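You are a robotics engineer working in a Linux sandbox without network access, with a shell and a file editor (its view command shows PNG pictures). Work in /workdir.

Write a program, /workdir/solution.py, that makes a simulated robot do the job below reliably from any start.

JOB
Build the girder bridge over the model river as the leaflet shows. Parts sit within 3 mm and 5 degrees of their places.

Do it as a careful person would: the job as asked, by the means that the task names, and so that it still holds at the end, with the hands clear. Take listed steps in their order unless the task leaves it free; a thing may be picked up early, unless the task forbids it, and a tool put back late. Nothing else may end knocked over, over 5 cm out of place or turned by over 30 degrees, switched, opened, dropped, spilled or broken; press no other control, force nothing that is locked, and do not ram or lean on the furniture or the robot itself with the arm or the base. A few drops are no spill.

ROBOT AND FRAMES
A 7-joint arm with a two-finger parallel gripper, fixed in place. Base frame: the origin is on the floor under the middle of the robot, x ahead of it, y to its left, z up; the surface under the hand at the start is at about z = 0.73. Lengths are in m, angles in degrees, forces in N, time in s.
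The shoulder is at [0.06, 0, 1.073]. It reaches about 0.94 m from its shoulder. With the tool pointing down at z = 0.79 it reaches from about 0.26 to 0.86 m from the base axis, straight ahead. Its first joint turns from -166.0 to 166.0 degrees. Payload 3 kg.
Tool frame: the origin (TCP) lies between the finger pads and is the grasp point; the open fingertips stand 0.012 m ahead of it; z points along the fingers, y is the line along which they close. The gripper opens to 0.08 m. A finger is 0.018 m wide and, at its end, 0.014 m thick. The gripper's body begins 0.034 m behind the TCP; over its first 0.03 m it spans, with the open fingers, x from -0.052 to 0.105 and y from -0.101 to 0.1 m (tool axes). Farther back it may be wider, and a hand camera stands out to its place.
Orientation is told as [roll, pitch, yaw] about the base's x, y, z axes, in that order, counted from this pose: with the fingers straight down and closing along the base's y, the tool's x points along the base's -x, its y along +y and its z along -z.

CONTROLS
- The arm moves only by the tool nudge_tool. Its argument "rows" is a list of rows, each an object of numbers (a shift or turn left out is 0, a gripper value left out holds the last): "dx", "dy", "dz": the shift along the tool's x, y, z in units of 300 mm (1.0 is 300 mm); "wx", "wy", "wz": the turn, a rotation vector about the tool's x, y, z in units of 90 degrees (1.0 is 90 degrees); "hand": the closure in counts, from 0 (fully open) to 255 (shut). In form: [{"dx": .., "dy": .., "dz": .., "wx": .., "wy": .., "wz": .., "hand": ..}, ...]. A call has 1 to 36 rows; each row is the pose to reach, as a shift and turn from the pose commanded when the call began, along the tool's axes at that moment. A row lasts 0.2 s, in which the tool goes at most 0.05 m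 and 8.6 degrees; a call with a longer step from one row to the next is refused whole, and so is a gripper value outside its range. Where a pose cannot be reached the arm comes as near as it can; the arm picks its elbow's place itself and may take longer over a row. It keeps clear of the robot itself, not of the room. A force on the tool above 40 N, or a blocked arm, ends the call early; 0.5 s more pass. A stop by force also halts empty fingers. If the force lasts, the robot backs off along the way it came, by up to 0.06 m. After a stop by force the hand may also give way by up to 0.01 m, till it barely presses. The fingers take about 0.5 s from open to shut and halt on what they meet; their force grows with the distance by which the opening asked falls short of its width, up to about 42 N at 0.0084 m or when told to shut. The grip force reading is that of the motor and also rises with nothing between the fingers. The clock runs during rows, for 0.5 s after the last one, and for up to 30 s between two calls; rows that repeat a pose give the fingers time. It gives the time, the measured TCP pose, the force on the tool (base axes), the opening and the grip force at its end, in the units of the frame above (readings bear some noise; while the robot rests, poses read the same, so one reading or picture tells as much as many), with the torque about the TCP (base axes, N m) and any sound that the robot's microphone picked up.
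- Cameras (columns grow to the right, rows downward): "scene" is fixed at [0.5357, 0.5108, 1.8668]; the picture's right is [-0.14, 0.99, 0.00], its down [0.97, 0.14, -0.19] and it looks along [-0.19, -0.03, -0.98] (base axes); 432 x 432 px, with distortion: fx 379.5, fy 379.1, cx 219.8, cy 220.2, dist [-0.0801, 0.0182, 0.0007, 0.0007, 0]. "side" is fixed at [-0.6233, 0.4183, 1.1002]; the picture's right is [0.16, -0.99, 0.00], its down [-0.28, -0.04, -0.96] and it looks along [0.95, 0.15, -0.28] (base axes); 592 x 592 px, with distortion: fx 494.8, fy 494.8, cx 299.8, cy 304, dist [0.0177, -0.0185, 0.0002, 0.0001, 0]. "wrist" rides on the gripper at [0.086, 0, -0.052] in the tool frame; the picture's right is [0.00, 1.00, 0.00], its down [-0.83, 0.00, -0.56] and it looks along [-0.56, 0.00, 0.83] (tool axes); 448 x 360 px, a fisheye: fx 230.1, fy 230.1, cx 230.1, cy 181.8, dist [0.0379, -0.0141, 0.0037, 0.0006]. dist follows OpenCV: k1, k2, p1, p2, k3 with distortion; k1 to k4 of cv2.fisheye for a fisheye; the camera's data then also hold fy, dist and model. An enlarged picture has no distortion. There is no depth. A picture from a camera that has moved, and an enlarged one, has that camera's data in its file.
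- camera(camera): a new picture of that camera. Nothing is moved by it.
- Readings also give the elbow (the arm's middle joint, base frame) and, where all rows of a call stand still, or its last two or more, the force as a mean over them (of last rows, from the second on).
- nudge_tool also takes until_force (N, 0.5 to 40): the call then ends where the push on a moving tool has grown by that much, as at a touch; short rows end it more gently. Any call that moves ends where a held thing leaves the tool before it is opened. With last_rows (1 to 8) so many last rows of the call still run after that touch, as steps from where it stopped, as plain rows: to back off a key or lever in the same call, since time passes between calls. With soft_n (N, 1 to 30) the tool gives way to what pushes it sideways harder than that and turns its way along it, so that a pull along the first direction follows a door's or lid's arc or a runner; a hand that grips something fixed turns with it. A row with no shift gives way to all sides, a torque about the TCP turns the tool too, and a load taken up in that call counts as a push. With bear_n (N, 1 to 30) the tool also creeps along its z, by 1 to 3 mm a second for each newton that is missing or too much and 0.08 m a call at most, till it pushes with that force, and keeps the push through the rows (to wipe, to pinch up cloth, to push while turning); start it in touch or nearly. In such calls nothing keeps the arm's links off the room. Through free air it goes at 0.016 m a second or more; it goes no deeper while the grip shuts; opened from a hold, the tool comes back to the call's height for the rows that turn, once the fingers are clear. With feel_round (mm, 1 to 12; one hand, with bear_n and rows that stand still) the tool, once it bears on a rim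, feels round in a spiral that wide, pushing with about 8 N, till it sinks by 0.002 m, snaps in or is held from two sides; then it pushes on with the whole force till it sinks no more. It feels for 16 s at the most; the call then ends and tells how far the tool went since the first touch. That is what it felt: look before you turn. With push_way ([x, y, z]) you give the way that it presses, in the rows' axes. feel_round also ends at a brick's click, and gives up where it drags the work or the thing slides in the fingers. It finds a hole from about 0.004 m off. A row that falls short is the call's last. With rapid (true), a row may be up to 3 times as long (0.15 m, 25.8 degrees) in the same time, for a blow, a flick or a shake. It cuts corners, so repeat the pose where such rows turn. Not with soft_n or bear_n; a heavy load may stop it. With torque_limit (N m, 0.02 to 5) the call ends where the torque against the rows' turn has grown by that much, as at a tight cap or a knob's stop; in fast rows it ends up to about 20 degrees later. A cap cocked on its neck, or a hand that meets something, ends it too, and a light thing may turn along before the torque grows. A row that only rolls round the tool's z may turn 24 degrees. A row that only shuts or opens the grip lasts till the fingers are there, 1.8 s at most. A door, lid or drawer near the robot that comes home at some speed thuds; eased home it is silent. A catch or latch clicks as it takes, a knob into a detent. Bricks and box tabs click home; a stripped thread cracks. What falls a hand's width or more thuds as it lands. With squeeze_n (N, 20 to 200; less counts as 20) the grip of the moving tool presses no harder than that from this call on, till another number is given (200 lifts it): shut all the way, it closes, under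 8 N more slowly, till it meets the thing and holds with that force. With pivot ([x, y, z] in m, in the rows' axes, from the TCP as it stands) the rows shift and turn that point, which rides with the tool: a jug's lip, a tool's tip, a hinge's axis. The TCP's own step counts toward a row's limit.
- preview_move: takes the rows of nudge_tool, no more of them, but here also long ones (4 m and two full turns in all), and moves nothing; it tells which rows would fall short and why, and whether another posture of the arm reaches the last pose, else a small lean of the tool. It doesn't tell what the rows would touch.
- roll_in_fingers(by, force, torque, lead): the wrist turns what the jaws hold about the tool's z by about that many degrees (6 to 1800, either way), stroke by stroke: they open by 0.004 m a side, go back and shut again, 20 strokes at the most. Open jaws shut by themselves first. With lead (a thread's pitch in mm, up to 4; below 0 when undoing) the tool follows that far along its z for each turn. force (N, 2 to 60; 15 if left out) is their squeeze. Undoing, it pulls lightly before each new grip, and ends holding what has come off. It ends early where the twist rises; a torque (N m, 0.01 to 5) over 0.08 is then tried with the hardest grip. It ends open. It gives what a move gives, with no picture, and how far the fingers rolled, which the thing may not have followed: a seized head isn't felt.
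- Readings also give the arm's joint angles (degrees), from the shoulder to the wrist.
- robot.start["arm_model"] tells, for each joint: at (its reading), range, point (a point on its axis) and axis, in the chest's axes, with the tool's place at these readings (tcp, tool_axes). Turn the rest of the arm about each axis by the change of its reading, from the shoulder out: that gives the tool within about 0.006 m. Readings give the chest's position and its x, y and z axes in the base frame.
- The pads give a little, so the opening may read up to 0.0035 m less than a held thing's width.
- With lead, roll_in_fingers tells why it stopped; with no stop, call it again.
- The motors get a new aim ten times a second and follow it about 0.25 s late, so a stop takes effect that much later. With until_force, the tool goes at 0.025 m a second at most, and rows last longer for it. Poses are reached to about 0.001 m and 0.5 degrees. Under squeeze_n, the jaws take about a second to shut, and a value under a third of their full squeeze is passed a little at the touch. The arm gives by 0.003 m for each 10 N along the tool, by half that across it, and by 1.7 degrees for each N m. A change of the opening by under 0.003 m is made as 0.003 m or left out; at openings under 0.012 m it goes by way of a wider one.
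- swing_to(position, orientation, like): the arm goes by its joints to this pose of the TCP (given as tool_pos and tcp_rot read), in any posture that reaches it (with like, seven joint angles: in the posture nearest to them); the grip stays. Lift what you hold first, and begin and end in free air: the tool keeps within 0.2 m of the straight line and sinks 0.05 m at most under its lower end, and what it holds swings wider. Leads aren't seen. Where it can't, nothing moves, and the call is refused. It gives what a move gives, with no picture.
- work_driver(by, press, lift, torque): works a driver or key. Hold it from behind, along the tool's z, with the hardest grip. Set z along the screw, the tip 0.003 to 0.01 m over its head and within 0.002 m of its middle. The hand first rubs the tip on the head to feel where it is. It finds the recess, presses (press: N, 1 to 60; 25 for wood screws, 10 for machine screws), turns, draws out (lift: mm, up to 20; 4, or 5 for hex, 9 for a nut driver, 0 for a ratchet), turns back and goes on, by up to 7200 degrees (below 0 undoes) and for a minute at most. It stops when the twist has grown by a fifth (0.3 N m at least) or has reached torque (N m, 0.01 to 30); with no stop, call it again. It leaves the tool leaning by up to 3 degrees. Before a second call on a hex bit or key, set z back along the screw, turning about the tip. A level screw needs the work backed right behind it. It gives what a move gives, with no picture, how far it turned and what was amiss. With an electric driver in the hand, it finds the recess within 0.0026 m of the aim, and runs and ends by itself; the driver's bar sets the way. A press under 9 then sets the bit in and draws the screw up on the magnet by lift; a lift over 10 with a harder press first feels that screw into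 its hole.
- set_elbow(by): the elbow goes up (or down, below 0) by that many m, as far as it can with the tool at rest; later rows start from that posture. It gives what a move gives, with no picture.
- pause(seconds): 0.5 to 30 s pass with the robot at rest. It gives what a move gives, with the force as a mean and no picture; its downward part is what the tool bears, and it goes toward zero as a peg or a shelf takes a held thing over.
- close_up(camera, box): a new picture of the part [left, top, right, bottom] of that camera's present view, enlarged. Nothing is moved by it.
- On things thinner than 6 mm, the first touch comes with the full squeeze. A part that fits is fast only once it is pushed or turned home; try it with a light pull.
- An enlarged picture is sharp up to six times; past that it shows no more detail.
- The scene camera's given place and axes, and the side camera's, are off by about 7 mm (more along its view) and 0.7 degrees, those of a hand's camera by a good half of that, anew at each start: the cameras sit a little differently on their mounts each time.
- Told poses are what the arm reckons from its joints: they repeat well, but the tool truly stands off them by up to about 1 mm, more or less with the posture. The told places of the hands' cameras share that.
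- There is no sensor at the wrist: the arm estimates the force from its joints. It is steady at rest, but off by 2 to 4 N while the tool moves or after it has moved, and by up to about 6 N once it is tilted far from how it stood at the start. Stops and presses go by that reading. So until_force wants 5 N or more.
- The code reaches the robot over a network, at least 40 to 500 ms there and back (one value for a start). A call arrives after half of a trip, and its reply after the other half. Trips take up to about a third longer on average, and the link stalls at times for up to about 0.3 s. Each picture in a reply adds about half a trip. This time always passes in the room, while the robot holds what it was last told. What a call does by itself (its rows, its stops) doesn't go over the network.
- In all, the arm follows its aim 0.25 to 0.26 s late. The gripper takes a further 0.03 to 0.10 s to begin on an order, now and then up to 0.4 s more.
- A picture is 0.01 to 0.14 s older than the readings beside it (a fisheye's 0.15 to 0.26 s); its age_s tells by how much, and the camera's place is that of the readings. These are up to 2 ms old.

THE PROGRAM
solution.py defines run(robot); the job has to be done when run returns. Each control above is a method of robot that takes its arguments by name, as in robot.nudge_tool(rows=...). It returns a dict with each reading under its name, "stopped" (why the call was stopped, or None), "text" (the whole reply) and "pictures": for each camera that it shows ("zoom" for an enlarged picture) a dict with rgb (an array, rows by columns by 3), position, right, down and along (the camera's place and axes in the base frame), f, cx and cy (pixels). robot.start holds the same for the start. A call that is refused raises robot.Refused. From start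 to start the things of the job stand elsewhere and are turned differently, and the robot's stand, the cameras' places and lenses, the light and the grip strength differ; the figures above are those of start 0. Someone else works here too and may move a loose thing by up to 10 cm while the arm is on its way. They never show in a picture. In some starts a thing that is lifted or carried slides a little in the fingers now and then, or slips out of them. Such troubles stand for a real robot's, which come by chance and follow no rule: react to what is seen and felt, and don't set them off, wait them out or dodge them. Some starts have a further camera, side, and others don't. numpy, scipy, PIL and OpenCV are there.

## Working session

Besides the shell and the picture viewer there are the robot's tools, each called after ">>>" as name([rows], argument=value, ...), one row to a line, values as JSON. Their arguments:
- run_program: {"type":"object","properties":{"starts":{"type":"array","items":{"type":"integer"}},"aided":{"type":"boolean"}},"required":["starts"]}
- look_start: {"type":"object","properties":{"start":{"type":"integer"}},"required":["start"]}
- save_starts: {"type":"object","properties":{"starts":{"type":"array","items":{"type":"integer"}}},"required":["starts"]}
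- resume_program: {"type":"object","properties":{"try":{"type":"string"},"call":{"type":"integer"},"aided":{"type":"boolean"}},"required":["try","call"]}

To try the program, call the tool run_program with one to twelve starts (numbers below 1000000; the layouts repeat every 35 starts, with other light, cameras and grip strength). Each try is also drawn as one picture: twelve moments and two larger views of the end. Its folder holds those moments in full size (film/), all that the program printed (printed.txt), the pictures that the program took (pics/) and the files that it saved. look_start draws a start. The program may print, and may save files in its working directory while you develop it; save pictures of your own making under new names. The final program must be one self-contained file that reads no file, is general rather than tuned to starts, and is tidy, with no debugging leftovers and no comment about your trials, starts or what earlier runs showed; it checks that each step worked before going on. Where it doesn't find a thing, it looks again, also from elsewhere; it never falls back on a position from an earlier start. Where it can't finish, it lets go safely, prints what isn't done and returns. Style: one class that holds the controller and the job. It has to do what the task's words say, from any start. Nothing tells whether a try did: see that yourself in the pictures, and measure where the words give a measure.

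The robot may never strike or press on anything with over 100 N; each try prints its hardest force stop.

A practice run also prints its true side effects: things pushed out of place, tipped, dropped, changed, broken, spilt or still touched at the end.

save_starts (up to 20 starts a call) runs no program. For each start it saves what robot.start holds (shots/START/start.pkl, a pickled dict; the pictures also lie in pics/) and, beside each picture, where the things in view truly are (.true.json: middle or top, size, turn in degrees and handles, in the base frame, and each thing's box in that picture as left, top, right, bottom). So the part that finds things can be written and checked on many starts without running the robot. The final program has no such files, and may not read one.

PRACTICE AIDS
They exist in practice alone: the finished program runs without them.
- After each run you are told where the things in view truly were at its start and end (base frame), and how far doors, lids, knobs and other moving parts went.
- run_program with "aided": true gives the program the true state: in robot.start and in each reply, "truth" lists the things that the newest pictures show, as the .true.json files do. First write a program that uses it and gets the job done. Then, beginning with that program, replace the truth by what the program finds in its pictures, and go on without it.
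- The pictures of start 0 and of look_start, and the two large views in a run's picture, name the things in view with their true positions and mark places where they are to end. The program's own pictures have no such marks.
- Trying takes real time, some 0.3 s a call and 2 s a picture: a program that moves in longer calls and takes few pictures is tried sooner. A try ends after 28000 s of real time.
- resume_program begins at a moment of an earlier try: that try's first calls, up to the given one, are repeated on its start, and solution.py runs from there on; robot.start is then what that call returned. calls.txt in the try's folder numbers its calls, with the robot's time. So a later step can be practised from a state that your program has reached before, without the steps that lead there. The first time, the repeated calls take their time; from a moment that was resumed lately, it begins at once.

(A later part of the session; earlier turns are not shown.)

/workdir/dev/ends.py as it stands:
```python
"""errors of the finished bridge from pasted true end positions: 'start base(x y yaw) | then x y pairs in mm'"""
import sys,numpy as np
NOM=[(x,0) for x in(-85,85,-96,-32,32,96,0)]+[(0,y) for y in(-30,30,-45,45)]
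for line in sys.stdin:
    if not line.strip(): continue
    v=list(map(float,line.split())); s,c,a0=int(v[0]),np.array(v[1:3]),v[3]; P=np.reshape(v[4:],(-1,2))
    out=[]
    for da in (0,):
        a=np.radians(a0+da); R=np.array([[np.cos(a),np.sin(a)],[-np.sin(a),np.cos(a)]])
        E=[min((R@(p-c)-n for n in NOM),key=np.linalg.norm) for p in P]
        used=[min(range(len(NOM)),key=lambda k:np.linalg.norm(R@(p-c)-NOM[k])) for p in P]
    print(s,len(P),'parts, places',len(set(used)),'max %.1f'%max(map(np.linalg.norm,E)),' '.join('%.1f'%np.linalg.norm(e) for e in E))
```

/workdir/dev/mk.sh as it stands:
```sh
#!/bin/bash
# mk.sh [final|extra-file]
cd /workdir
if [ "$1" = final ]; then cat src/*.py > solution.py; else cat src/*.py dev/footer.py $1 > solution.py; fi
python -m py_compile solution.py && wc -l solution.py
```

View /workdir/runs/057_start2041/film.png

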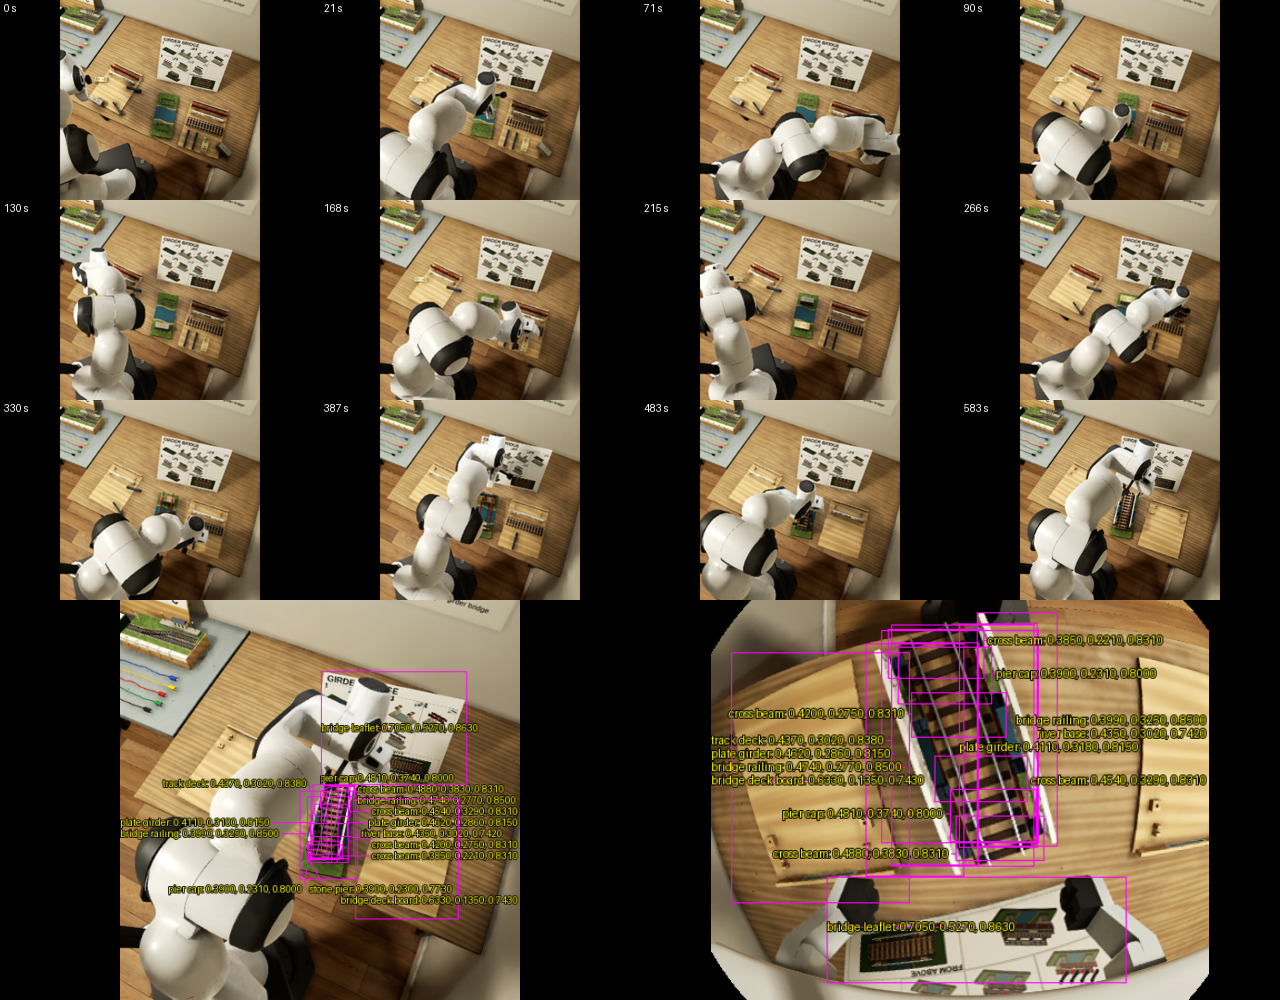

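>>> run_program(starts=[2042,2043,2044,2045,2046,2047,2048,2049,2050,2051,2052,2053])

```text
start 2042: the program ran to its end; ended at 593 s after 418 calls; force stops 1, the hardest at 40 N; side effects: none; picture: runs/058_start2042/film.png
truly, at the start (base frame, m): river base middle [0.414, 0.363, 0.742], turned -120.0 degrees; stone pier middle [0.158, 0.632, 0.765], turned 99.0 degrees; pier cap middle [0.073, 0.569, 0.746], turned 66.0 degrees; plate girder middle [0.329, 0.653, 0.757], turned -49.0 degrees; cross beam middle [0.179, 0.525, 0.748], turned 134.0 degrees; cross beam middle [0.204, 0.429, 0.748], turned 130.0 degrees; bridge railing middle [0.298, 0.626, 0.758], turned -49.0 degrees; stone pier middle [0.647, 0.032, 0.765], turned -37.0 degrees; pier cap middle [0.592, 0.074, 0.746], turned -37.0 degrees; plate girder middle [0.699, 0.261, 0.757], turned -37.0 degrees; cross beam middle [0.523, 0.086, 0.748], turned -68.0 degrees; cross beam middle [0.485, 0.137, 0.748], turned 153.0 degrees; bridge railing middle [0.674, 0.228, 0.758], turned -37.0 degrees; track deck middle [0.634, 0.176, 0.747], turned -37.0 degrees; bridge parts board middle [0.242, 0.577, 0.743], turned -49.0 degrees
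truly, at the end (base frame, m): river base middle [0.414, 0.363, 0.742], turned -120.0 degrees; stone pier middle [0.456, 0.436, 0.773], turned 61.0 degrees; pier cap middle [0.457, 0.436, 0.8], turned 60.0 degrees; plate girder middle [0.388, 0.377, 0.815], turned -120.0 degrees; cross beam middle [0.43, 0.389, 0.831], turned 60.0 degrees; cross beam middle [0.462, 0.445, 0.831], turned 61.0 degrees; bridge railing middle [0.376, 0.384, 0.85], turned -120.0 degrees; stone pier middle [0.372, 0.289, 0.773], turned 60.0 degrees; pier cap middle [0.372, 0.288, 0.8], turned 60.0 degrees; plate girder middle [0.44, 0.347, 0.815], turned -120.0 degrees; cross beam middle [0.398, 0.334, 0.831], turned 60.0 degrees; cross beam middle [0.367, 0.279, 0.831], turned -119.0 degrees; bridge railing middle [0.453, 0.339, 0.85], turned 60.0 degrees; track deck middle [0.414, 0.362, 0.838], turned 60.0 degrees; bridge leaflet middle [0.672, 0.564, 0.863], turned -46.0 degrees; bridge parts board middle [0.242, 0.577, 0.743], turned -49.0 degrees
Trouble: the track has slipped from the fingers.
Trouble: the track is not where it was.
The bridge is built.

start 2043: the program ran to its end; ended at 487 s after 362 calls; force stops 0; side effects: none; picture: runs/058_start2043/film.png
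truly, at the start (base frame, m): river base middle [0.53, 0.081, 0.742], turned -161.0 degrees; stone pier middle [0.443, 0.503, 0.764], turned 180.0 degrees; pier cap middle [0.46, 0.24, 0.746], turned 64.0 degrees; plate girder middle [0.675, 0.359, 0.757], turned -92.0 degrees; cross beam middle [0.494, 0.392, 0.748], turned 144.0 degrees; cross beam middle [0.574, 0.317, 0.748], turned -158.0 degrees; bridge railing middle [0.633, 0.361, 0.758], turned -92.0 degrees; stone pier middle [0.42, -0.384, 0.765], turned 151.0 degrees; pier cap middle [0.47, -0.294, 0.746], turned -97.0 degrees; plate girder middle [0.686, -0.293, 0.757], turned -97.0 degrees; cross beam middle [0.478, -0.232, 0.748], turned -97.0 degrees; cross beam middle [0.464, -0.144, 0.748], turned -13.0 degrees; bridge railing middle [0.645, -0.287, 0.758], turned -97.0 degrees; track deck middle [0.58, -0.279, 0.747], turned -97.0 degrees; bridge deck board middle [0.571, -0.278, 0.743], turned -97.0 degrees
truly, at the end (base frame, m): river base middle [0.53, 0.081, 0.742], turned -161.0 degrees; stone pier middle [0.611, 0.109, 0.773], turned -161.0 degrees; pier cap middle [0.45, 0.055, 0.8], turned 18.0 degrees; plate girder middle [0.54, 0.053, 0.815], turned -161.0 degrees; cross beam middle [0.561, 0.092, 0.831], turned -161.0 degrees; cross beam middle [0.622, 0.112, 0.831], turned -161.0 degrees; bridge railing middle [0.545, 0.038, 0.85], turned -161.0 degrees; stone pier middle [0.449, 0.054, 0.773], turned -161.0 degrees; pier cap middle [0.611, 0.109, 0.8], turned 19.0 degrees; plate girder middle [0.521, 0.11, 0.815], turned -161.0 degrees; cross beam middle [0.5, 0.071, 0.831], turned 19.0 degrees; cross beam middle [0.44, 0.051, 0.831], turned 18.0 degrees; bridge railing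 middle [0.516, 0.123, 0.85], turned -161.0 degrees; track deck middle [0.53, 0.081, 0.838], turned -161.0 degrees; bridge parts board middle [0.559, 0.364, 0.743], turned -92.0 degrees; bridge leaflet middle [0.924, -0.053, 0.863], turned -86.0 degrees
The bridge is built.

start 2044: the program ran to its end; ended at 668 s after 417 calls; force stops 0; side effects: none; picture: runs/058_start2044/film.png
truly, at the start (base frame, m): river base middle [0.445, 0.448, 0.742], turned 52.0 degrees; stone pier middle [0.104, 0.812, 0.765], turned 38.0 degrees; pier cap middle [0.056, 0.605, 0.746], turned -160.0 degrees; plate girder middle [0.243, 0.808, 0.757], turned -47.0 degrees; cross beam middle [0.02, 0.734, 0.748], turned -27.0 degrees; cross beam middle [0.236, 0.652, 0.748], turned -18.0 degrees; bridge railing middle [0.213, 0.779, 0.758], turned -47.0 degrees; stone pier middle [0.594, 0.095, 0.765], turned 25.0 degrees; pier cap middle [0.559, 0.165, 0.746], turned -53.0 degrees; plate girder middle [0.712, 0.318, 0.757], turned -53.0 degrees; cross beam middle [0.482, 0.185, 0.748], turned 149.0 degrees; cross beam middle [0.485, 0.298, 0.748], turned -44.0 degrees; bridge railing middle [0.678, 0.292, 0.758], turned -53.0 degrees; track deck middle [0.697, 0.149, 0.743], turned -50.0 degrees
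truly, at the end (base frame, m): river base middle [0.445, 0.448, 0.742], turned 52.0 degrees; stone pier middle [0.393, 0.381, 0.773], turned 53.0 degrees; pier cap middle [0.394, 0.381, 0.8], turned -127.0 degrees; plate girder middle [0.47, 0.431, 0.815], turned -127.0 degrees; cross beam middle [0.427, 0.423, 0.831], turned -127.0 degrees; cross beam middle [0.466, 0.474, 0.831], turned 53.0 degrees; bridge railing middle [0.482, 0.421, 0.85], turned -128.0 degrees; stone pier middle [0.497, 0.516, 0.773], turned 53.0 degrees; pier cap middle [0.497, 0.516, 0.8], turned 53.0 degrees; plate girder middle [0.422, 0.467, 0.815], turned -127.0 degrees; cross beam middle [0.388, 0.372, 0.831], turned -128.0 degrees; cross beam middle [0.505, 0.525, 0.831], turned -128.0 degrees; bridge railing middle [0.411, 0.476, 0.85], turned -128.0 degrees; track deck middle [0.446, 0.448, 0.838], turned 52.0 degrees; bridge leaflet middle [0.712, 0.666, 0.863], turned -64.0 degrees; bridge deck board middle [0.62, 0.247, 0.743], turned -52.0 degrees
Trouble: the cap is not where it was.
The bridge is built.

start 2045: the program ran to its end; ended at 718 s after 402 calls; force stops 0; side effects: none; picture: runs/058_start2045/film.png
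truly, at the start (base frame, m): river base middle [0.268, 0.503, 0.742], turned 42.0 degrees; stone pier middle [-0.093, 0.664, 0.765], turned -19.0 degrees; pier cap middle [0.046, 0.582, 0.746], turned -71.0 degrees; plate girder middle [0.175, 0.798, 0.757], turned -41.0 degrees; cross beam middle [0.126, 0.627, 0.748], turned 37.0 degrees; cross beam middle [0.145, 0.7, 0.748], turned -140.0 degrees; bridge railing middle [0.148, 0.766, 0.758], turned -41.0 degrees; stone pier middle [0.55, 0.112, 0.765], turned 124.0 degrees; pier cap middle [0.451, 0.128, 0.746], turned 129.0 degrees; plate girder middle [0.603, 0.338, 0.757], turned -45.0 degrees; cross beam middle [0.427, 0.21, 0.748], turned -45.0 degrees; cross beam middle [0.357, 0.249, 0.748], turned 148.0 degrees; bridge railing middle [0.573, 0.308, 0.758], turned -45.0 degrees; track deck middle [0.527, 0.262, 0.747], turned -45.0 degrees; bridge parts board middle [0.099, 0.711, 0.743], turned -41.0 degrees
truly, at the end (base frame, m): river base middle [0.266, 0.501, 0.742], turned 42.0 degrees; stone pier middle [0.204, 0.444, 0.773], turned 43.0 degrees; pier cap middle [0.204, 0.444, 0.8], turned -138.0 degrees; plate girder middle [0.287, 0.479, 0.815], turned -138.0 degrees; cross beam middle [0.196, 0.437, 0.831], turned 43.0 degrees; cross beam middle [0.338, 0.565, 0.831], turned -137.0 degrees; bridge railing middle [0.236, 0.534, 0.85], turned -138.0 degrees; stone pier middle [0.329, 0.559, 0.773], turned -138.0 degrees; pier cap middle [0.329, 0.559, 0.8], turned -138.0 degrees; plate girder middle [0.247, 0.523, 0.815], turned 42.0 degrees; cross beam middle [0.29, 0.523, 0.831], turned 42.0 degrees; cross beam middle [0.243, 0.48, 0.831], turned -138.0 degrees; bridge railing middle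 [0.296, 0.468, 0.85], turned -138.0 degrees; track deck middle [0.267, 0.502, 0.838], turned 42.0 degrees; bridge leaflet middle [0.559, 0.664, 0.863], turned -47.0 degrees; bridge parts board middle [0.099, 0.711, 0.743], turned -41.0 degrees
Trouble: the arm fell short of its aim.
Trouble: the track has slipped from the fingers.
The bridge is built.

start 2046: the program ran to its end; ended at 540 s after 386 calls; force stops 0; side effects: none; picture: runs/058_start2046/film.png
truly, at the start (base frame, m): river base middle [0.513, 0.018, 0.742], turned 161.0 degrees; stone pier middle [0.389, 0.501, 0.765], turned -42.0 degrees; pier cap middle [0.516, 0.241, 0.738], turned 86.0 degrees; plate girder middle [0.611, 0.405, 0.757], turned -96.0 degrees; cross beam middle [0.395, 0.394, 0.748], turned -96.0 degrees; cross beam middle [0.501, 0.454, 0.748], turned -80.0 degrees; bridge railing middle [0.57, 0.409, 0.758], turned -96.0 degrees; stone pier middle [0.335, -0.365, 0.761], turned 18.0 degrees; pier cap middle [0.423, -0.314, 0.746], turned -90.0 degrees; plate girder middle [0.638, -0.286, 0.757], turned -90.0 degrees; cross beam middle [0.424, -0.251, 0.748], turned -90.0 degrees; cross beam middle [0.424, -0.199, 0.748], turned -90.0 degrees; bridge railing middle [0.596, -0.286, 0.758], turned -90.0 degrees; track deck middle [0.531, -0.285, 0.747], turned -90.0 degrees; bridge parts board middle [0.496, 0.417, 0.743], turned -96.0 degrees
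truly, at the end (base frame, m): river base middle [0.513, 0.018, 0.742], turned 161.0 degrees; stone pier middle [0.432, 0.046, 0.773], turned -19.0 degrees; pier cap middle [0.594, -0.008, 0.8], turned 161.0 degrees; plate girder middle [0.504, -0.01, 0.815], turned 162.0 degrees; cross beam middle [0.544, 0.008, 0.831], turned 162.0 degrees; cross beam middle [0.483, 0.028, 0.831], turned 162.0 degrees; bridge railing middle [0.529, 0.061, 0.85], turned 162.0 degrees; stone pier middle [0.594, -0.009, 0.773], turned 161.0 degrees; pier cap middle [0.433, 0.045, 0.8], turned -19.0 degrees; plate girder middle [0.523, 0.047, 0.815], turned -19.0 degrees; cross beam middle [0.422, 0.049, 0.831], turned -19.0 degrees; cross beam middle [0.605, -0.012, 0.831], turned -19.0 degrees; bridge railing middle [0.499, -0.024, 0.85], turned -19.0 degrees; track deck middle [0.513, 0.018, 0.838], turned -18.0 degrees; bridge leaflet middle [0.842, -0.028, 0.863], turned -92.0 degrees; bridge deck board middle [0.522, -0.285, 0.743], turned -90.0 degrees
Trouble: the fingers did not close on the cap.
The bridge is built.

start 2047: the program ran to its end; ended at 549 s after 373 calls; force stops 0; side effects: none; picture: runs/058_start2047/film.png
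truly, at the start (base frame, m): river base middle [0.459, 0.54, 0.742], turned -50.0 degrees; stone pier middle [0.05, 0.769, 0.763], turned 170.0 degrees; pier cap middle [0.11, 0.674, 0.746], turned -49.0 degrees; plate girder middle [0.291, 0.791, 0.757], turned -49.0 degrees; cross beam middle [0.219, 0.7, 0.748], turned -98.0 degrees; cross beam middle [0.146, 0.59, 0.748], turned -9.0 degrees; bridge railing middle [0.26, 0.764, 0.758], turned -49.0 degrees; stone pier middle [0.654, 0.093, 0.763], turned -156.0 degrees; pier cap middle [0.598, 0.201, 0.746], turned -42.0 degrees; plate girder middle [0.72, 0.379, 0.757], turned -42.0 degrees; cross beam middle [0.551, 0.243, 0.748], turned -42.0 degrees; cross beam middle [0.478, 0.304, 0.747], turned 44.0 degrees; bridge railing middle [0.692, 0.348, 0.758], turned -42.0 degrees; track deck middle [0.648, 0.3, 0.747], turned -42.0 degrees
truly, at the end (base frame, m): river base middle [0.458, 0.536, 0.742], turned -50.0 degrees; stone pier middle [0.403, 0.601, 0.773], turned 131.0 degrees; pier cap middle [0.403, 0.601, 0.8], turned -49.0 degrees; plate girder middle [0.436, 0.517, 0.815], turned -50.0 degrees; cross beam middle [0.396, 0.609, 0.831], turned 130.0 degrees; cross beam middle [0.437, 0.56, 0.831], turned -49.0 degrees; bridge railing middle [0.425, 0.508, 0.85], turned -50.0 degrees; stone pier middle [0.513, 0.472, 0.773], turned 130.0 degrees; pier cap middle [0.513, 0.472, 0.8], turned -50.0 degrees; plate girder middle [0.481, 0.556, 0.815], turned -50.0 degrees; cross beam middle [0.479, 0.511, 0.831], turned -50.0 degrees; cross beam middle [0.521, 0.463, 0.831], turned -50.0 degrees; bridge railing middle [0.493, 0.566, 0.85], turned -50.0 degrees; track deck middle [0.458, 0.536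, 0.838], turned -50.0 degrees; bridge leaflet middle [0.734, 0.732, 0.863], turned -38.0 degrees; bridge deck board middle [0.642, 0.293, 0.743], turned -42.0 degrees
Trouble: the cap has slipped from the fingers.
The bridge is built.

start 2048: the program ran to its end; ended at 488 s after 371 calls; force stops 0; side effects: none; picture: runs/058_start2048/film.png
truly, at the start (base frame, m): river base middle [0.36, 0.455, 0.742], turned -119.0 degrees; stone pier middle [0.089, 0.785, 0.765], turned 15.0 degrees; pier cap middle [0.192, 0.658, 0.746], turned -161.0 degrees; plate girder middle [0.244, 0.773, 0.757], turned -50.0 degrees; cross beam middle [0.153, 0.554, 0.748], turned 74.0 degrees; cross beam middle [0.005, 0.714, 0.748], turned -45.0 degrees; bridge railing middle [0.212, 0.747, 0.758], turned -50.0 degrees; stone pier middle [0.646, 0.115, 0.765], turned -88.0 degrees; pier cap middle [0.57, 0.167, 0.746], turned -37.0 degrees; plate girder middle [0.675, 0.356, 0.757], turned -37.0 degrees; cross beam middle [0.519, 0.205, 0.748], turned -37.0 degrees; cross beam middle [0.423, 0.243, 0.747], turned -149.0 degrees; bridge railing middle [0.65, 0.322, 0.758], turned -37.0 degrees; track deck middle [0.611, 0.27, 0.747], turned -37.0 degrees
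truly, at the end (base frame, m): river base middle [0.36, 0.455, 0.742], turned -119.0 degrees; stone pier middle [0.401, 0.53, 0.773], turned 62.0 degrees; pier cap middle [0.319, 0.381, 0.8], turned -119.0 degrees; plate girder middle [0.334, 0.469, 0.815], turned -119.0 degrees; cross beam middle [0.407, 0.538, 0.831], turned 61.0 degrees; cross beam middle [0.376, 0.483, 0.831], turned -119.0 degrees; bridge railing middle [0.322, 0.477, 0.85], turned -119.0 degrees; stone pier middle [0.318, 0.381, 0.773], turned 61.0 degrees; pier cap middle [0.401, 0.529, 0.8], turned 61.0 degrees; plate girder middle [0.386, 0.44, 0.815], turned -119.0 degrees; cross beam middle [0.344, 0.427, 0.831], turned 61.0 degrees; cross beam middle [0.313, 0.371, 0.831], turned -119.0 degrees; bridge railing middle [0.4, 0.432, 0.85], turned -119.0 degrees; track deck middle [0.361, 0.455, 0.838], turned -119.0 degrees; bridge leaflet middle [0.692, 0.693, 0.863], turned -53.0 degrees; bridge parts board middle [0.154, 0.7, 0.743], turned -50.0 degrees
The bridge is built.

start 2049: the program ran to its end; ended at 563 s after 363 calls; force stops 1, the hardest at 40 N; side effects: none; picture: runs/058_start2049/film.png
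truly, at the start (base frame, m): river base middle [0.374, 0.389, 0.742], turned -149.0 degrees; stone pier middle [0.178, 0.469, 0.765], turned -121.0 degrees; pier cap middle [0.063, 0.564, 0.746], turned 50.0 degrees; plate girder middle [0.253, 0.694, 0.757], turned -31.0 degrees; cross beam middle [0.187, 0.579, 0.748], turned 44.0 degrees; cross beam middle [0.063, 0.717, 0.74], turned -52.0 degrees; bridge railing middle [0.231, 0.658, 0.758], turned -31.0 degrees; stone pier middle [0.582, -0.022, 0.762], turned -56.0 degrees; pier cap middle [0.652, 0.04, 0.746], turned -30.0 degrees; plate girder middle [0.734, 0.24, 0.757], turned -30.0 degrees; cross beam middle [0.598, 0.071, 0.748], turned -30.0 degrees; cross beam middle [0.553, 0.097, 0.748], turned -30.0 degrees; bridge railing middle [0.713, 0.204, 0.758], turned -30.0 degrees; track deck middle [0.715, 0.139, 0.744], turned 145.0 degrees; bridge parts board middle [0.193, 0.595, 0.743], turned -31.0 degrees
truly, at the end (base frame, m): river base middle [0.373, 0.387, 0.742], turned -149.0 degrees; stone pier middle [0.299, 0.343, 0.773], turned -149.0 degrees; pier cap middle [0.3, 0.344, 0.8], turned 31.0 degrees; plate girder middle [0.388, 0.362, 0.815], turned -149.0 degrees; cross beam middle [0.29, 0.338, 0.831], turned 31.0 degrees; cross beam middle [0.399, 0.404, 0.831], turned -148.0 degrees; bridge railing middle [0.35, 0.426, 0.85], turned -149.0 degrees; stone pier middle [0.445, 0.431, 0.773], turned 31.0 degrees; pier cap middle [0.445, 0.432, 0.8], turned 31.0 degrees; plate girder middle [0.357, 0.413, 0.815], turned 31.0 degrees; cross beam middle [0.345, 0.371, 0.831], turned 31.0 degrees; cross beam middle [0.455, 0.437, 0.831], turned 32.0 degrees; bridge railing middle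 [0.396, 0.349, 0.85], turned 31.0 degrees; track deck middle [0.372, 0.387, 0.838], turned -149.0 degrees; bridge parts board middle [0.193, 0.595, 0.743], turned -31.0 degrees; bridge deck board middle [0.676, 0.14, 0.743], turned -30.0 degrees
The bridge is built.

start 2050: the program ran to its end; ended at 495 s after 350 calls; force stops 0; side effects: none; picture: runs/058_start2050/film.png
truly, at the start (base frame, m): river base middle [0.221, 0.482, 0.742], turned 137.0 degrees; stone pier middle [-0.031, 0.768, 0.765], turned -142.0 degrees; pier cap middle [-0.116, 0.663, 0.746], turned -20.0 degrees; plate girder middle [0.088, 0.817, 0.757], turned -40.0 degrees; cross beam middle [0.051, 0.698, 0.748], turned 37.0 degrees; cross beam middle [-0.024, 0.627, 0.748], turned -96.0 degrees; bridge railing middle [0.062, 0.784, 0.758], turned -40.0 degrees; stone pier middle [0.439, 0.046, 0.762], turned 136.0 degrees; pier cap middle [0.396, 0.125, 0.746], turned -53.0 degrees; plate girder middle [0.535, 0.352, 0.757], turned -39.0 degrees; cross beam middle [0.375, 0.206, 0.748], turned -39.0 degrees; cross beam middle [0.305, 0.26, 0.748], turned -152.0 degrees; bridge railing middle [0.509, 0.319, 0.758], turned -39.0 degrees; track deck middle [0.468, 0.269, 0.747], turned -39.0 degrees; bridge deck board middle [0.462, 0.261, 0.743], turned -39.0 degrees
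truly, at the end (base frame, m): river base middle [0.221, 0.482, 0.742], turned 137.0 degrees; stone pier middle [0.159, 0.541, 0.773], turned 137.0 degrees; pier cap middle [0.16, 0.541, 0.8], turned -43.0 degrees; plate girder middle [0.202, 0.46, 0.815], turned -43.0 degrees; cross beam middle [0.152, 0.548, 0.831], turned -43.0 degrees; cross beam middle [0.199, 0.504, 0.831], turned -43.0 degrees; bridge railing middle [0.19, 0.449, 0.85], turned -43.0 degrees; stone pier middle [0.283, 0.424, 0.773], turned 137.0 degrees; pier cap middle [0.283, 0.424, 0.8], turned -43.0 degrees; plate girder middle [0.243, 0.504, 0.815], turned -43.0 degrees; cross beam middle [0.246, 0.46, 0.831], turned -43.0 degrees; cross beam middle [0.292, 0.416, 0.831], turned 137.0 degrees; bridge railing middle [0.252, 0.515, 0.85], turned -43.0 degrees; track deck middle [0.222, 0.482, 0.838], turned -43.0 degrees; bridge parts board middle [0.014, 0.727, 0.743], turned -40.0 degrees; bridge leaflet middle [0.584, 0.632, 0.863], turned -35.0 degrees
The bridge is built.

start 2051: the program ran to its end; ended at 547 s after 379 calls; force stops 0; side effects: none; picture: runs/058_start2051/film.png
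truly, at the start (base frame, m): river base middle [0.427, 0.55, 0.742], turned -45.0 degrees; stone pier middle [-0.027, 0.76, 0.763], turned 86.0 degrees; pier cap middle [0.107, 0.771, 0.746], turned 60.0 degrees; plate girder middle [0.227, 0.817, 0.757], turned -44.0 degrees; cross beam middle [0.18, 0.611, 0.748], turned -11.0 degrees; cross beam middle [0.037, 0.651, 0.748], turned 119.0 degrees; bridge railing middle [0.198, 0.787, 0.758], turned -44.0 degrees; stone pier middle [0.641, 0.097, 0.746], turned 150.0 degrees; pier cap middle [0.517, 0.166, 0.746], turned -102.0 degrees; plate girder middle [0.664, 0.379, 0.757], turned -42.0 degrees; cross beam middle [0.494, 0.244, 0.748], turned -42.0 degrees; cross beam middle [0.456, 0.279, 0.748], turned -42.0 degrees; bridge railing middle [0.635, 0.348, 0.758], turned -42.0 degrees; track deck middle [0.592, 0.3, 0.747], turned -42.0 degrees; bridge deck board middle [0.585, 0.294, 0.743], turned -42.0 degrees; bridge leaflet middle [0.632, 0.689, 0.863], turned -42.0 degrees
truly, at the end (base frame, m): river base middle [0.425, 0.545, 0.742], turned -46.0 degrees; stone pier middle [0.484, 0.484, 0.773], turned -46.0 degrees; pier cap middle [0.367, 0.607, 0.8], turned -46.0 degrees; plate girder middle [0.404, 0.525, 0.815], turned -46.0 degrees; cross beam middle [0.359, 0.615, 0.831], turned -46.0 degrees; cross beam middle [0.403, 0.569, 0.831], turned 134.0 degrees; bridge railing middle [0.393, 0.515, 0.85], turned -46.0 degrees; stone pier middle [0.366, 0.607, 0.773], turned 133.0 degrees; pier cap middle [0.484, 0.484, 0.8], turned -46.0 degrees; plate girder middle [0.447, 0.567, 0.815], turned -46.0 degrees; cross beam middle [0.448, 0.523, 0.831], turned -46.0 degrees; cross beam middle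 [0.492, 0.476, 0.831], turned -46.0 degrees; bridge railing middle [0.458, 0.576, 0.85], turned -46.0 degrees; track deck middle [0.426, 0.545, 0.838], turned -46.0 degrees; bridge leaflet middle [0.632, 0.689, 0.863], turned -42.0 degrees; bridge deck board middle [0.586, 0.294, 0.743], turned -42.0 degrees
The bridge is built.

start 2052: the program ran to its end; ended at 550 s after 347 calls; force stops 0; side effects: none; picture: runs/058_start2052/film.png
truly, at the start (base frame, m): river base middle [0.349, 0.495, 0.742], turned 46.0 degrees; stone pier middle [-0.022, 0.664, 0.764], turned 117.0 degrees; pier cap middle [0.246, 0.607, 0.746], turned -113.0 degrees; plate girder middle [0.264, 0.765, 0.757], turned -47.0 degrees; cross beam middle [0.093, 0.538, 0.746], turned 60.0 degrees; cross beam middle [0.086, 0.781, 0.747], turned -125.0 degrees; bridge railing middle [0.233, 0.737, 0.758], turned -47.0 degrees; stone pier middle [0.599, 0.084, 0.765], turned 114.0 degrees; pier cap middle [0.564, 0.156, 0.746], turned -48.0 degrees; plate girder middle [0.704, 0.321, 0.757], turned -48.0 degrees; cross beam middle [0.496, 0.174, 0.748], turned -57.0 degrees; cross beam middle [0.444, 0.221, 0.748], turned 108.0 degrees; bridge railing middle [0.673, 0.293, 0.758], turned -48.0 degrees; track deck middle [0.624, 0.249, 0.747], turned -48.0 degrees; bridge deck board middle [0.618, 0.243, 0.743], turned -48.0 degrees
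truly, at the end (base frame, m): river base middle [0.349, 0.495, 0.742], turned 46.0 degrees; stone pier middle [0.29, 0.433, 0.773], turned 46.0 degrees; pier cap middle [0.291, 0.433, 0.8], turned -134.0 degrees; plate girder middle [0.371, 0.475, 0.815], turned -134.0 degrees; cross beam middle [0.327, 0.473, 0.831], turned 46.0 degrees; cross beam middle [0.371, 0.519, 0.831], turned -134.0 degrees; bridge railing middle [0.381, 0.465, 0.85], turned -134.0 degrees; stone pier middle [0.408, 0.557, 0.773], turned -134.0 degrees; pier cap middle [0.408, 0.557, 0.8], turned 47.0 degrees; plate girder middle [0.328, 0.516, 0.815], turned -134.0 degrees; cross beam middle [0.415, 0.565, 0.831], turned 46.0 degrees; cross beam middle [0.283, 0.426, 0.831], turned -133.0 degrees; bridge railing middle [0.316, 0.526, 0.85], turned -134.0 degrees; track deck middle [0.349, 0.496, 0.838], turned -133.0 degrees; bridge parts board middle [0.179, 0.687, 0.743], turned -47.0 degrees; bridge leaflet middle [0.677, 0.69, 0.863], turned -55.0 degrees
The bridge is built.

start 2053: the program ran to its end; ended at 493 s after 368 calls; force stops 0; side effects: none; picture: runs/058_start2053/film.png
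truly, at the start (base frame, m): river base middle [0.446, 0.489, 0.742], turned 42.0 degrees; stone pier middle [0.22, 0.488, 0.757], turned -100.0 degrees; pier cap middle [0.06, 0.665, 0.746], turned 107.0 degrees; plate girder middle [0.317, 0.783, 0.757], turned -48.0 degrees; cross beam middle [0.164, 0.769, 0.748], turned -51.0 degrees; cross beam middle [0.29, 0.597, 0.748], turned 138.0 degrees; bridge railing middle [0.286, 0.755, 0.758], turned -48.0 degrees; stone pier middle [0.654, 0.069, 0.764], turned -112.0 degrees; pier cap middle [0.617, 0.183, 0.746], turned -50.0 degrees; plate girder middle [0.762, 0.343, 0.757], turned -50.0 degrees; cross beam middle [0.577, 0.231, 0.748], turned -50.0 degrees; cross beam middle [0.543, 0.271, 0.748], turned -50.0 degrees; bridge railing middle [0.73, 0.316, 0.758], turned -50.0 degrees; track deck middle [0.68, 0.274, 0.747], turned -50.0 degrees; bridge deck board middle [0.674, 0.268, 0.743], turned -50.0 degrees
truly, at the end (base frame, m): river base middle [0.446, 0.489, 0.742], turned 42.0 degrees; stone pier middle [0.509, 0.547, 0.773], turned -138.0 degrees; pier cap middle [0.384, 0.433, 0.8], turned 42.0 degrees; plate girder middle [0.427, 0.512, 0.815], turned -138.0 degrees; cross beam middle [0.424, 0.468, 0.831], turned -138.0 degrees; cross beam middle [0.519, 0.554, 0.831], turned -138.0 degrees; bridge railing middle [0.417, 0.523, 0.85], turned -138.0 degrees; stone pier middle [0.383, 0.433, 0.773], turned -138.0 degrees; pier cap middle [0.51, 0.547, 0.8], turned 42.0 degrees; plate girder middle [0.468, 0.468, 0.815], turned -138.0 degrees; cross beam middle [0.472, 0.511, 0.831], turned 42.0 degrees; cross beam middle [0.377, 0.425, 0.831], turned 42.0 degrees; bridge railing middle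 [0.478, 0.456, 0.85], turned -138.0 degrees; track deck middle [0.447, 0.489, 0.838], turned -138.0 degrees; bridge leaflet middle [0.76, 0.67, 0.863], turned -59.0 degrees; bridge deck board middle [0.674, 0.269, 0.743], turned -50.0 degrees
The bridge is built.
```

```bash
cd /workdir && python dev/ends.py <<'E'
2042 414 363 -120 456 436 457 436 388 377 430 389 462 445 376 384 372 289 372 288 440 347 398 334 367 279 453 339 414 362
2043 530 81 -161 611 109 450 55 540 53 561 92 622 112 545 38 449 54 611 109 521 110 500 71 440 51 516 123 530 81
2044 445 448 52 393 381 394 381 470 431 427 423 466 474 482 421 497 516 497 516 422 467 388 372 505 525 411 476 446 448
2045 266 501 42 204 444 204 444 287 479 196 437 338 565 236 534 329 559 329 559 247 523 290 523 243 480 296 468 267 502
2046 513 18 161 432 46 594 -8 504 -10 544 8 483 28 529 61 594 -9 433 45 523 47 422 49 605 -12 499 -24 513 18
2047 458 536 -50 403 601 403 601 436 517 396 609 437 560 425 508 513 472 513 472 481 556 479 511 521 463 493 566 458 536
2048 360 455 -119 401 530 319 381 334 469 407 538 376 483 322 477 318 381 401 529 386 440 344 427 313 371 400 432 361 455
2049 373 387 -149 299 343 300 344 388 362 290 338 399 404 350 426 445 431 445 432 357 413 345 371 455 437 396 349 372 387
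2050 221 482 137 159 541 160 541 202 460 152 548 199 504 190 449 283 424 283 424 243 504 246 460 292 416 252 515 222 482
2051 425 545 -46 484 484 367 607 404 525 359 615 403 569 393 515 366 607 484 484 447 567 448 523 492 476 458 576 426 545
2052 349 495 46 290 433 291 433 371 475 327 473 371 519 381 465 408 557 408 557 328 516 415 565 283 426 316 526 349 496
2053 446 489 42 509 547 384 433 427 512 424 468 519 554 417 523 383 433 510 547 468 468 472 511 377 425 478 456 447 489
E
head -5 runs/058_start2049/calls.txt; grep -v "nudge_tool$\|close_up$\|preview_move$\|set_elbow$" runs/058_start2049/calls.txt runs/058_start2042/calls.txt | head; ls runs/058_start2049; cat dev/plain.py | head -50
```

```text
2042 13 parts, places 11 max 1.8 0.8 0.8 1.0 1.7 1.1 1.8 0.6 1.5 1.0 1.3 1.3 1.5 1.0
2043 13 parts, places 11 max 1.7 0.7 1.7 0.4 0.9 1.3 0.6 0.9 0.7 1.0 0.5 1.5 0.9 0.0
2044 13 parts, places 11 max 2.1 0.3 1.3 2.0 1.7 1.5 1.7 1.1 1.1 0.8 2.1 1.6 1.5 1.0
2045 13 parts, places 11 max 1.4 1.2 1.2 1.0 1.4 0.7 0.5 1.1 1.1 1.1 0.6 0.9 0.5 1.4
2046 13 parts, places 11 max 1.8 0.7 1.8 0.8 0.9 0.5 1.4 0.9 0.8 0.7 0.3 1.8 0.9 0.0
2047 13 parts, places 11 max 1.7 0.4 0.4 1.0 0.6 0.7 1.7 1.2 1.2 0.7 0.6 1.4 1.2 0.0
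2048 13 parts, places 11 max 1.4 0.7 0.4 0.6 1.1 0.5 1.4 0.9 0.4 0.5 0.5 0.5 1.3 1.0
2049 13 parts, places 11 max 1.5 1.2 0.8 0.8 0.8 1.5 0.5 0.9 1.5 0.6 0.7 0.6 0.6 1.0
2050 13 parts, places 11 max 1.6 1.0 1.6 1.5 1.3 1.4 0.3 0.2 0.2 1.5 1.6 1.0 0.3 1.0
2051 13 parts, places 11 max 1.4 0.2 1.4 1.0 1.2 1.0 1.3 0.9 0.2 1.2 1.3 0.3 0.7 1.0
2052 13 parts, places 11 max 1.4 0.9 1.4 0.9 1.0 1.0 1.3 0.9 0.9 0.6 1.2 0.7 0.7 1.0
2053 13 parts, places 11 max 2.4 1.1 1.5 1.3 1.8 1.8 1.2 0.9 1.4 2.3 2.3 2.4 1.9 1.0
1 0.1 s close_up
2 4.0 s nudge_tool
3 4.2 s close_up
4 5.2 s close_up
5 6.4 s preview_move
calls.txt
film
film.png
pics
printed.txt
solution.py
"""state of a run of the final build, from a replay of its survey pictures"""
import sys; sys.path.insert(0,'/workdir/dev')
from offline import *
import json,os,base64
def shots(run):
    d=f'/workdir/runs/{run}'; calls=[int(l.split()[0]) for l in open(d+'/calls.txt') if 'close_up' in l]
    fs=sorted(glob.glob(d+'/pics/*_zoom.png'),key=lambda f:int(os.path.basename(f).split('_')[0]))
    return [(c,f) for c,f in zip(calls,fs)]
def pic(f): return dict(json.load(open(f[:-4]+'.json')),rgb=cv2.imread(f)[:,:,::-1].copy())
def surveyed(run):
    c=f'/workdir/tmp/{run}.pkl'
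    if not os.path.exists(c):
        r=Fake(int(run.split('start')[1])); it=iter(shots(run))
        r.close_up=lambda **k:{'pictures':{'zoom':pic(next(it)[1])}}
        b=BridgeBuilder(r); b.reachable=lambda t:True; b.travel=lambda *a:None; b.rescan=lambda *a:None; b.survey()
        pickle.dump(dict(base=b.base,boards=b.boards,loose=[(p.shape.name,p.pose) for p in b.loose],built=[],held=None,tool=b.tool,mount=b.mount,room=[(getattr(s,'name','wall'),p) for s,p in b.room_things[1:]]),open(c,'wb'))
    return pickle.load(open(c,'rb'))
def view_at(b,f):
    v=make_view(pic(f),b.mount); v.hand=[(make_hand(80,False),v.told@inv(b.camera_on_hand))]; return v
def harness(run,st,steps=99,focus=None):
    s=pickle.load(open(f'/workdir/shots/{run.split("start")[1]}/start.pkl','rb'))
    s={k:v for k,v in s.items() if k not in('truth','text')}
    s['pictures']={k:dict(v,rgb=v['rgb'].shape) for k,v in s['pictures'].items()}
    src=open('/workdir/dev/resume.py').read(); body=src[src.index("for _p in _START"):src.rindex("''')")].replace('{{','{').replace('}}','}').replace('{int(sys.argv[3]) if sys.argv[3:] else 99}',str(steps))
    body=body.replace('b.survey = lambda: None',f'b.survey = lambda: b.rescan(np.array({list(focus)}), 200)' if focus else 'b.survey = lambda: None')
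    return f"\nimport base64 as _b64\n_ST, _START = _pk.loads(_b64.b64decode({base64.b64encode(pickle.dumps((st,s)))!r}))\n"+body
```

```bash
cd /workdir && dev/mk.sh
```

```text
1865 solution.py
```

>>> run_program(starts=[2042,2049], aided=true)

```text
start 2042: the program ran to its end; ended at 501 s after 380 calls; force stops 0; side effects: none; picture: runs/059_start2042/film.png
truly, at the start (base frame, m): river base middle [0.414, 0.363, 0.742], turned -120.0 degrees; stone pier middle [0.158, 0.632, 0.765], turned 99.0 degrees; pier cap middle [0.073, 0.569, 0.746], turned 66.0 degrees; plate girder middle [0.329, 0.653, 0.757], turned -49.0 degrees; cross beam middle [0.179, 0.525, 0.748], turned 134.0 degrees; cross beam middle [0.204, 0.429, 0.748], turned 130.0 degrees; bridge railing middle [0.298, 0.626, 0.758], turned -49.0 degrees; stone pier middle [0.647, 0.032, 0.765], turned -37.0 degrees; pier cap middle [0.592, 0.074, 0.746], turned -37.0 degrees; plate girder middle [0.699, 0.261, 0.757], turned -37.0 degrees; cross beam middle [0.523, 0.086, 0.748], turned -68.0 degrees; cross beam middle [0.485, 0.137, 0.748], turned 153.0 degrees; bridge railing middle [0.674, 0.228, 0.758], turned -37.0 degrees; track deck middle [0.634, 0.176, 0.747], turned -37.0 degrees; bridge parts board middle [0.242, 0.577, 0.743], turned -49.0 degrees
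truly, at the end (base frame, m): river base middle [0.414, 0.363, 0.742], turned -120.0 degrees; stone pier middle [0.456, 0.436, 0.773], turned 60.0 degrees; pier cap middle [0.372, 0.289, 0.8], turned 60.0 degrees; plate girder middle [0.388, 0.378, 0.815], turned -120.0 degrees; cross beam middle [0.43, 0.391, 0.831], turned 60.0 degrees; cross beam middle [0.462, 0.446, 0.831], turned -120.0 degrees; bridge railing middle [0.376, 0.386, 0.85], turned -120.0 degrees; stone pier middle [0.371, 0.289, 0.773], turned 60.0 degrees; pier cap middle [0.457, 0.437, 0.8], turned 60.0 degrees; plate girder middle [0.44, 0.348, 0.815], turned 60.0 degrees; cross beam middle [0.398, 0.336, 0.831], turned 60.0 degrees; cross beam middle [0.366, 0.28, 0.831], turned -121.0 degrees; bridge railing middle [0.453, 0.34, 0.85], turned 60.0 degrees; track deck middle [0.414, 0.362, 0.838], turned -120.0 degrees; bridge leaflet middle [0.672, 0.564, 0.863], turned -46.0 degrees; bridge parts board middle [0.242, 0.577, 0.743], turned -49.0 degrees
Trouble: the railing does not seem to sit right.
The bridge is built.

start 2049: the program ran to its end; ended at 699 s after 439 calls; force stops 0; side effects: none; picture: runs/059_start2049/film.png
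truly, at the start (base frame, m): river base middle [0.374, 0.389, 0.742], turned -149.0 degrees; stone pier middle [0.178, 0.469, 0.765], turned -121.0 degrees; pier cap middle [0.063, 0.564, 0.746], turned 50.0 degrees; plate girder middle [0.253, 0.694, 0.757], turned -31.0 degrees; cross beam middle [0.187, 0.579, 0.748], turned 44.0 degrees; cross beam middle [0.063, 0.717, 0.74], turned -52.0 degrees; bridge railing middle [0.231, 0.658, 0.758], turned -31.0 degrees; stone pier middle [0.582, -0.022, 0.762], turned -56.0 degrees; pier cap middle [0.652, 0.04, 0.746], turned -30.0 degrees; plate girder middle [0.734, 0.24, 0.757], turned -30.0 degrees; cross beam middle [0.598, 0.071, 0.748], turned -30.0 degrees; cross beam middle [0.553, 0.097, 0.748], turned -30.0 degrees; bridge railing middle [0.713, 0.204, 0.758], turned -30.0 degrees; track deck middle [0.715, 0.139, 0.744], turned 145.0 degrees; bridge parts board middle [0.193, 0.595, 0.743], turned -31.0 degrees
truly, at the end (base frame, m): river base middle [0.374, 0.389, 0.742], turned -149.0 degrees; stone pier middle [0.301, 0.345, 0.773], turned -148.0 degrees; pier cap middle [0.301, 0.346, 0.8], turned 31.0 degrees; plate girder middle [0.389, 0.365, 0.815], turned -148.0 degrees; cross beam middle [0.292, 0.339, 0.831], turned 32.0 degrees; cross beam middle [0.401, 0.407, 0.831], turned -148.0 degrees; bridge railing middle [0.35, 0.428, 0.85], turned -148.0 degrees; stone pier middle [0.446, 0.434, 0.773], turned 31.0 degrees; pier cap middle [0.446, 0.435, 0.8], turned 31.0 degrees; plate girder middle [0.358, 0.416, 0.815], turned 32.0 degrees; cross beam middle [0.347, 0.373, 0.831], turned 32.0 degrees; cross beam middle [0.456, 0.44, 0.831], turned 32.0 degrees; bridge railing middle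 [0.398, 0.351, 0.85], turned 31.0 degrees; track deck middle [0.373, 0.389, 0.838], turned -148.0 degrees; bridge parts board middle [0.192, 0.595, 0.743], turned -31.0 degrees; bridge deck board middle [0.676, 0.14, 0.743], turned -30.0 degrees
Trouble: the railing has slipped from the fingers.
The bridge is built.
```

```bash
cd /workdir && cp dev/solution_057.py solution.py; for r in runs/059_start2042 runs/059_start2049; do echo $r; grep -n -B7 -A4 "passed its limit" $r/log.txt | cut -c1-250; done
```

```text
runs/059_start2042
runs/059_start2049
```

```bash
cd /workdir && python - <<'E'
import re
for r in ('058_start2049','058_start2042'):
    t0=0; out=[]
    for l in open(f'runs/{r}/calls.txt'):
        n,t,_,k=l.split()[:4]; t=float(t)
        s={'nudge_tool':f'{t-t0:.1f}','close_up':'P','preview_move':'v','set_elbow':'e'}.get(k,k)
        if k=='preview_move': s=f'v{n}'
        out.append(s); t0=t
    print(r,' '.join(out[40:]))
E
cmp solution.py dev/solution_057.py && echo final-in-place
```

```text
058_start2049 2.7 P 1.9 P 1.6 1.1 1.3 1.7 P v50 2.3 P v53 v54 4.5 P 2.6 P 1.4 2.5 1.3 1.5 4.7 P 2.1 P 1.7 1.1 P 1.9 0.9 P 1.7 1.2 P 18.3 1.7 1.7 1.1 P v81 2.3 e P v85 v86 4.3 e P 2.4 P 1.5 2.5 1.3 1.5 3.7 P 2.4 P 2.3 1.1 P 2.3 1.0 P 2.2 1.0 1.3 1.9 P v111 2.3 P v114 v115 4.5 1.0 P 2.6 P 1.6 2.5 1.3 1.6 4.3 P 2.3 P 2.1 1.1 1.3 1.7 P v134 2.3 P v137 v138 3.9 P 2.4 P 1.5 2.5 1.3 1.5 5.2 P 2.2 P 1.7 1.3 1.3 1.7 P v156 2.5 P v159 v160 4.1 P 2.4 P 1.5 2.4 1.3 1.5 4.4 P 2.4 P 1.7 1.3 1.3 1.7 P v178 2.3 P v181 v182 4.5 P 2.6 e P 1.4 2.5 1.3 1.5 3.6 P 2.0 P 1.8 1.3 1.2 1.7 P v201 2.3 P v204 v205 4.3 P 2.4 P 1.5 2.5 1.3 1.5 3.9 P 2.0 P 1.8 1.3 1.3 1.7 P v223 2.3 P v226 v227 4.2 P 2.6 P 1.5 2.4 1.3 1.5 4.1 P 2.3 P 2.0 1.3 1.2 1.7 e P v246 2.3 P v249 v250 4.7 e P 2.4 P 1.5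 2.5 1.5 1.5 4.5 e P 2.4 P 2.2 1.2 1.3 1.7 P v270 2.3 P v273 v274 5.8 1.0 P 2.3 e P 1.8 2.5 1.3 1.5 4.3 P 3.6 P 3.0 1.1 1.1 1.3 1.8 P v295 2.3 P v298 v299 4.5 P 2.4 P 1.5 2.5 1.3 1.5 3.7 P P 3.1 P P 2.5 1.2 P 2.2 1.7 P v320 2.3 P v323 v324 5.1 P 2.4 e P 1.6 2.5 1.3 1.5 5.0 P P 3.3 P P 2.6 1.2 P 2.4 P 2.4 1.8 P v348 2.3 P v351 2.9 P v354 2.4 P v357 2.5 P 2.4 P 4.8 0.9
058_start2042 P 1.8 P 1.6 1.1 1.1 1.6 e P v50 2.1 e P v54 v55 4.4 P 2.4 e P 1.2 2.4 1.1 1.4 3.8 P 1.7 P 1.4 1.1 P 1.6 0.8 P 1.2 P 1.5 1.4 1.1 1.6 P v82 2.2 P v85 v86 4.3 P 2.3 e P 1.3 2.6 1.3 1.4 4.4 0.9 P 2.2 P 2.0 P 2.1 1.5 1.1 1.6 P v108 2.2 P v111 v112 4.1 P 2.2 P 1.3 2.4 1.1 1.4 4.0 P 2.3 P 2.0 0.9 1.2 1.5 P v130 2.1 P v133 v134 3.7 P 2.2 P 1.3 2.4 1.2 1.3 3.8 P 2.1 P 1.7 1.1 1.1 1.6 P v152 2.2 e P v156 v157 3.8 P 2.1 P 1.3 2.4 0.8 1.4 3.6 P 2.1 P 1.5 P 1.7 1.1 1.2 1.5 P v177 2.1 P v180 v181 3.6 P 2.2 P 1.2 2.3 1.2 1.4 3.8 P 1.8 P 1.6 1.1 1.2 1.5 P v199 2.2 P v202 v203 3.4 P 2.3 P 1.2 2.3 1.2 1.3 3.6 P 1.9 P 1.6 1.1 1.2 1.6 P v221 2.2 P v224 v225 5.4 P 2.3 P 1.3 2.3 1.2 1.3 5.0 P 2.0 P 1.9 1.1 1.2 1.5 P v243 2.1 P v246 v247 3.8 P 2.2 P 1.2 2.4 1.2 1.4 3.3 P 2.1 P 2.0 1.1 1.2 1.5 P v265 2.1 P v268 v269 3.9 P 2.4 P 1.6 2.3 1.2 1.3 3.1 1.0 v280 2.9 P v283 2.2 P v286 2.2 P v289 2.2 P v292 v293 3.4 P 2.2 P 1.5 2.5 1.1 1.4 4.4 e P 4.5 P 1.9 1.0 1.2 1.5 v311 v312 4.6 P 4.5 e P 1.7 1.5 v320 5.5 3.0 P v324 2.1 P v327 v328 4.4 P 2.2 P 1.5 2.4 1.6 1.4 3.2 P 3.3 P 2.3 P 2.5 1.4 1.0 1.1 1.6 P v349 2.2 P v352 v353 4.6 P 2.2 P 1.3 2.4 1.1 1.4 4.2 P P 2.6 P P 1.9 P P 2.1 1.0 P 1.8 P 1.8 P 1.8 1.1 1.6 P v382 2.2 P v385 v386 3.8 P 2.4 e P 1.4 2.3 1.2 1.4 3.5 P P 2.8 P P 2.3 1.0 P 2.2 1.7 P v408 2.2 P v411 2.6 P v414 2.1 P 5.1 0.8
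final-in-place
```

```bash
cd /workdir && cat > solution.py <<'E'
def run(robot):
    print(robot.start['stopped'], robot.start['text'][:500])
E
sed -n 74,79p runs/058_start2049/calls.txt
```

```text
74 126.2 s nudge_tool
75 126.4 s close_up
76 144.7 s nudge_tool
77 146.4 s nudge_tool
78 148.1 s nudge_tool
79 149.2 s nudge_tool
```

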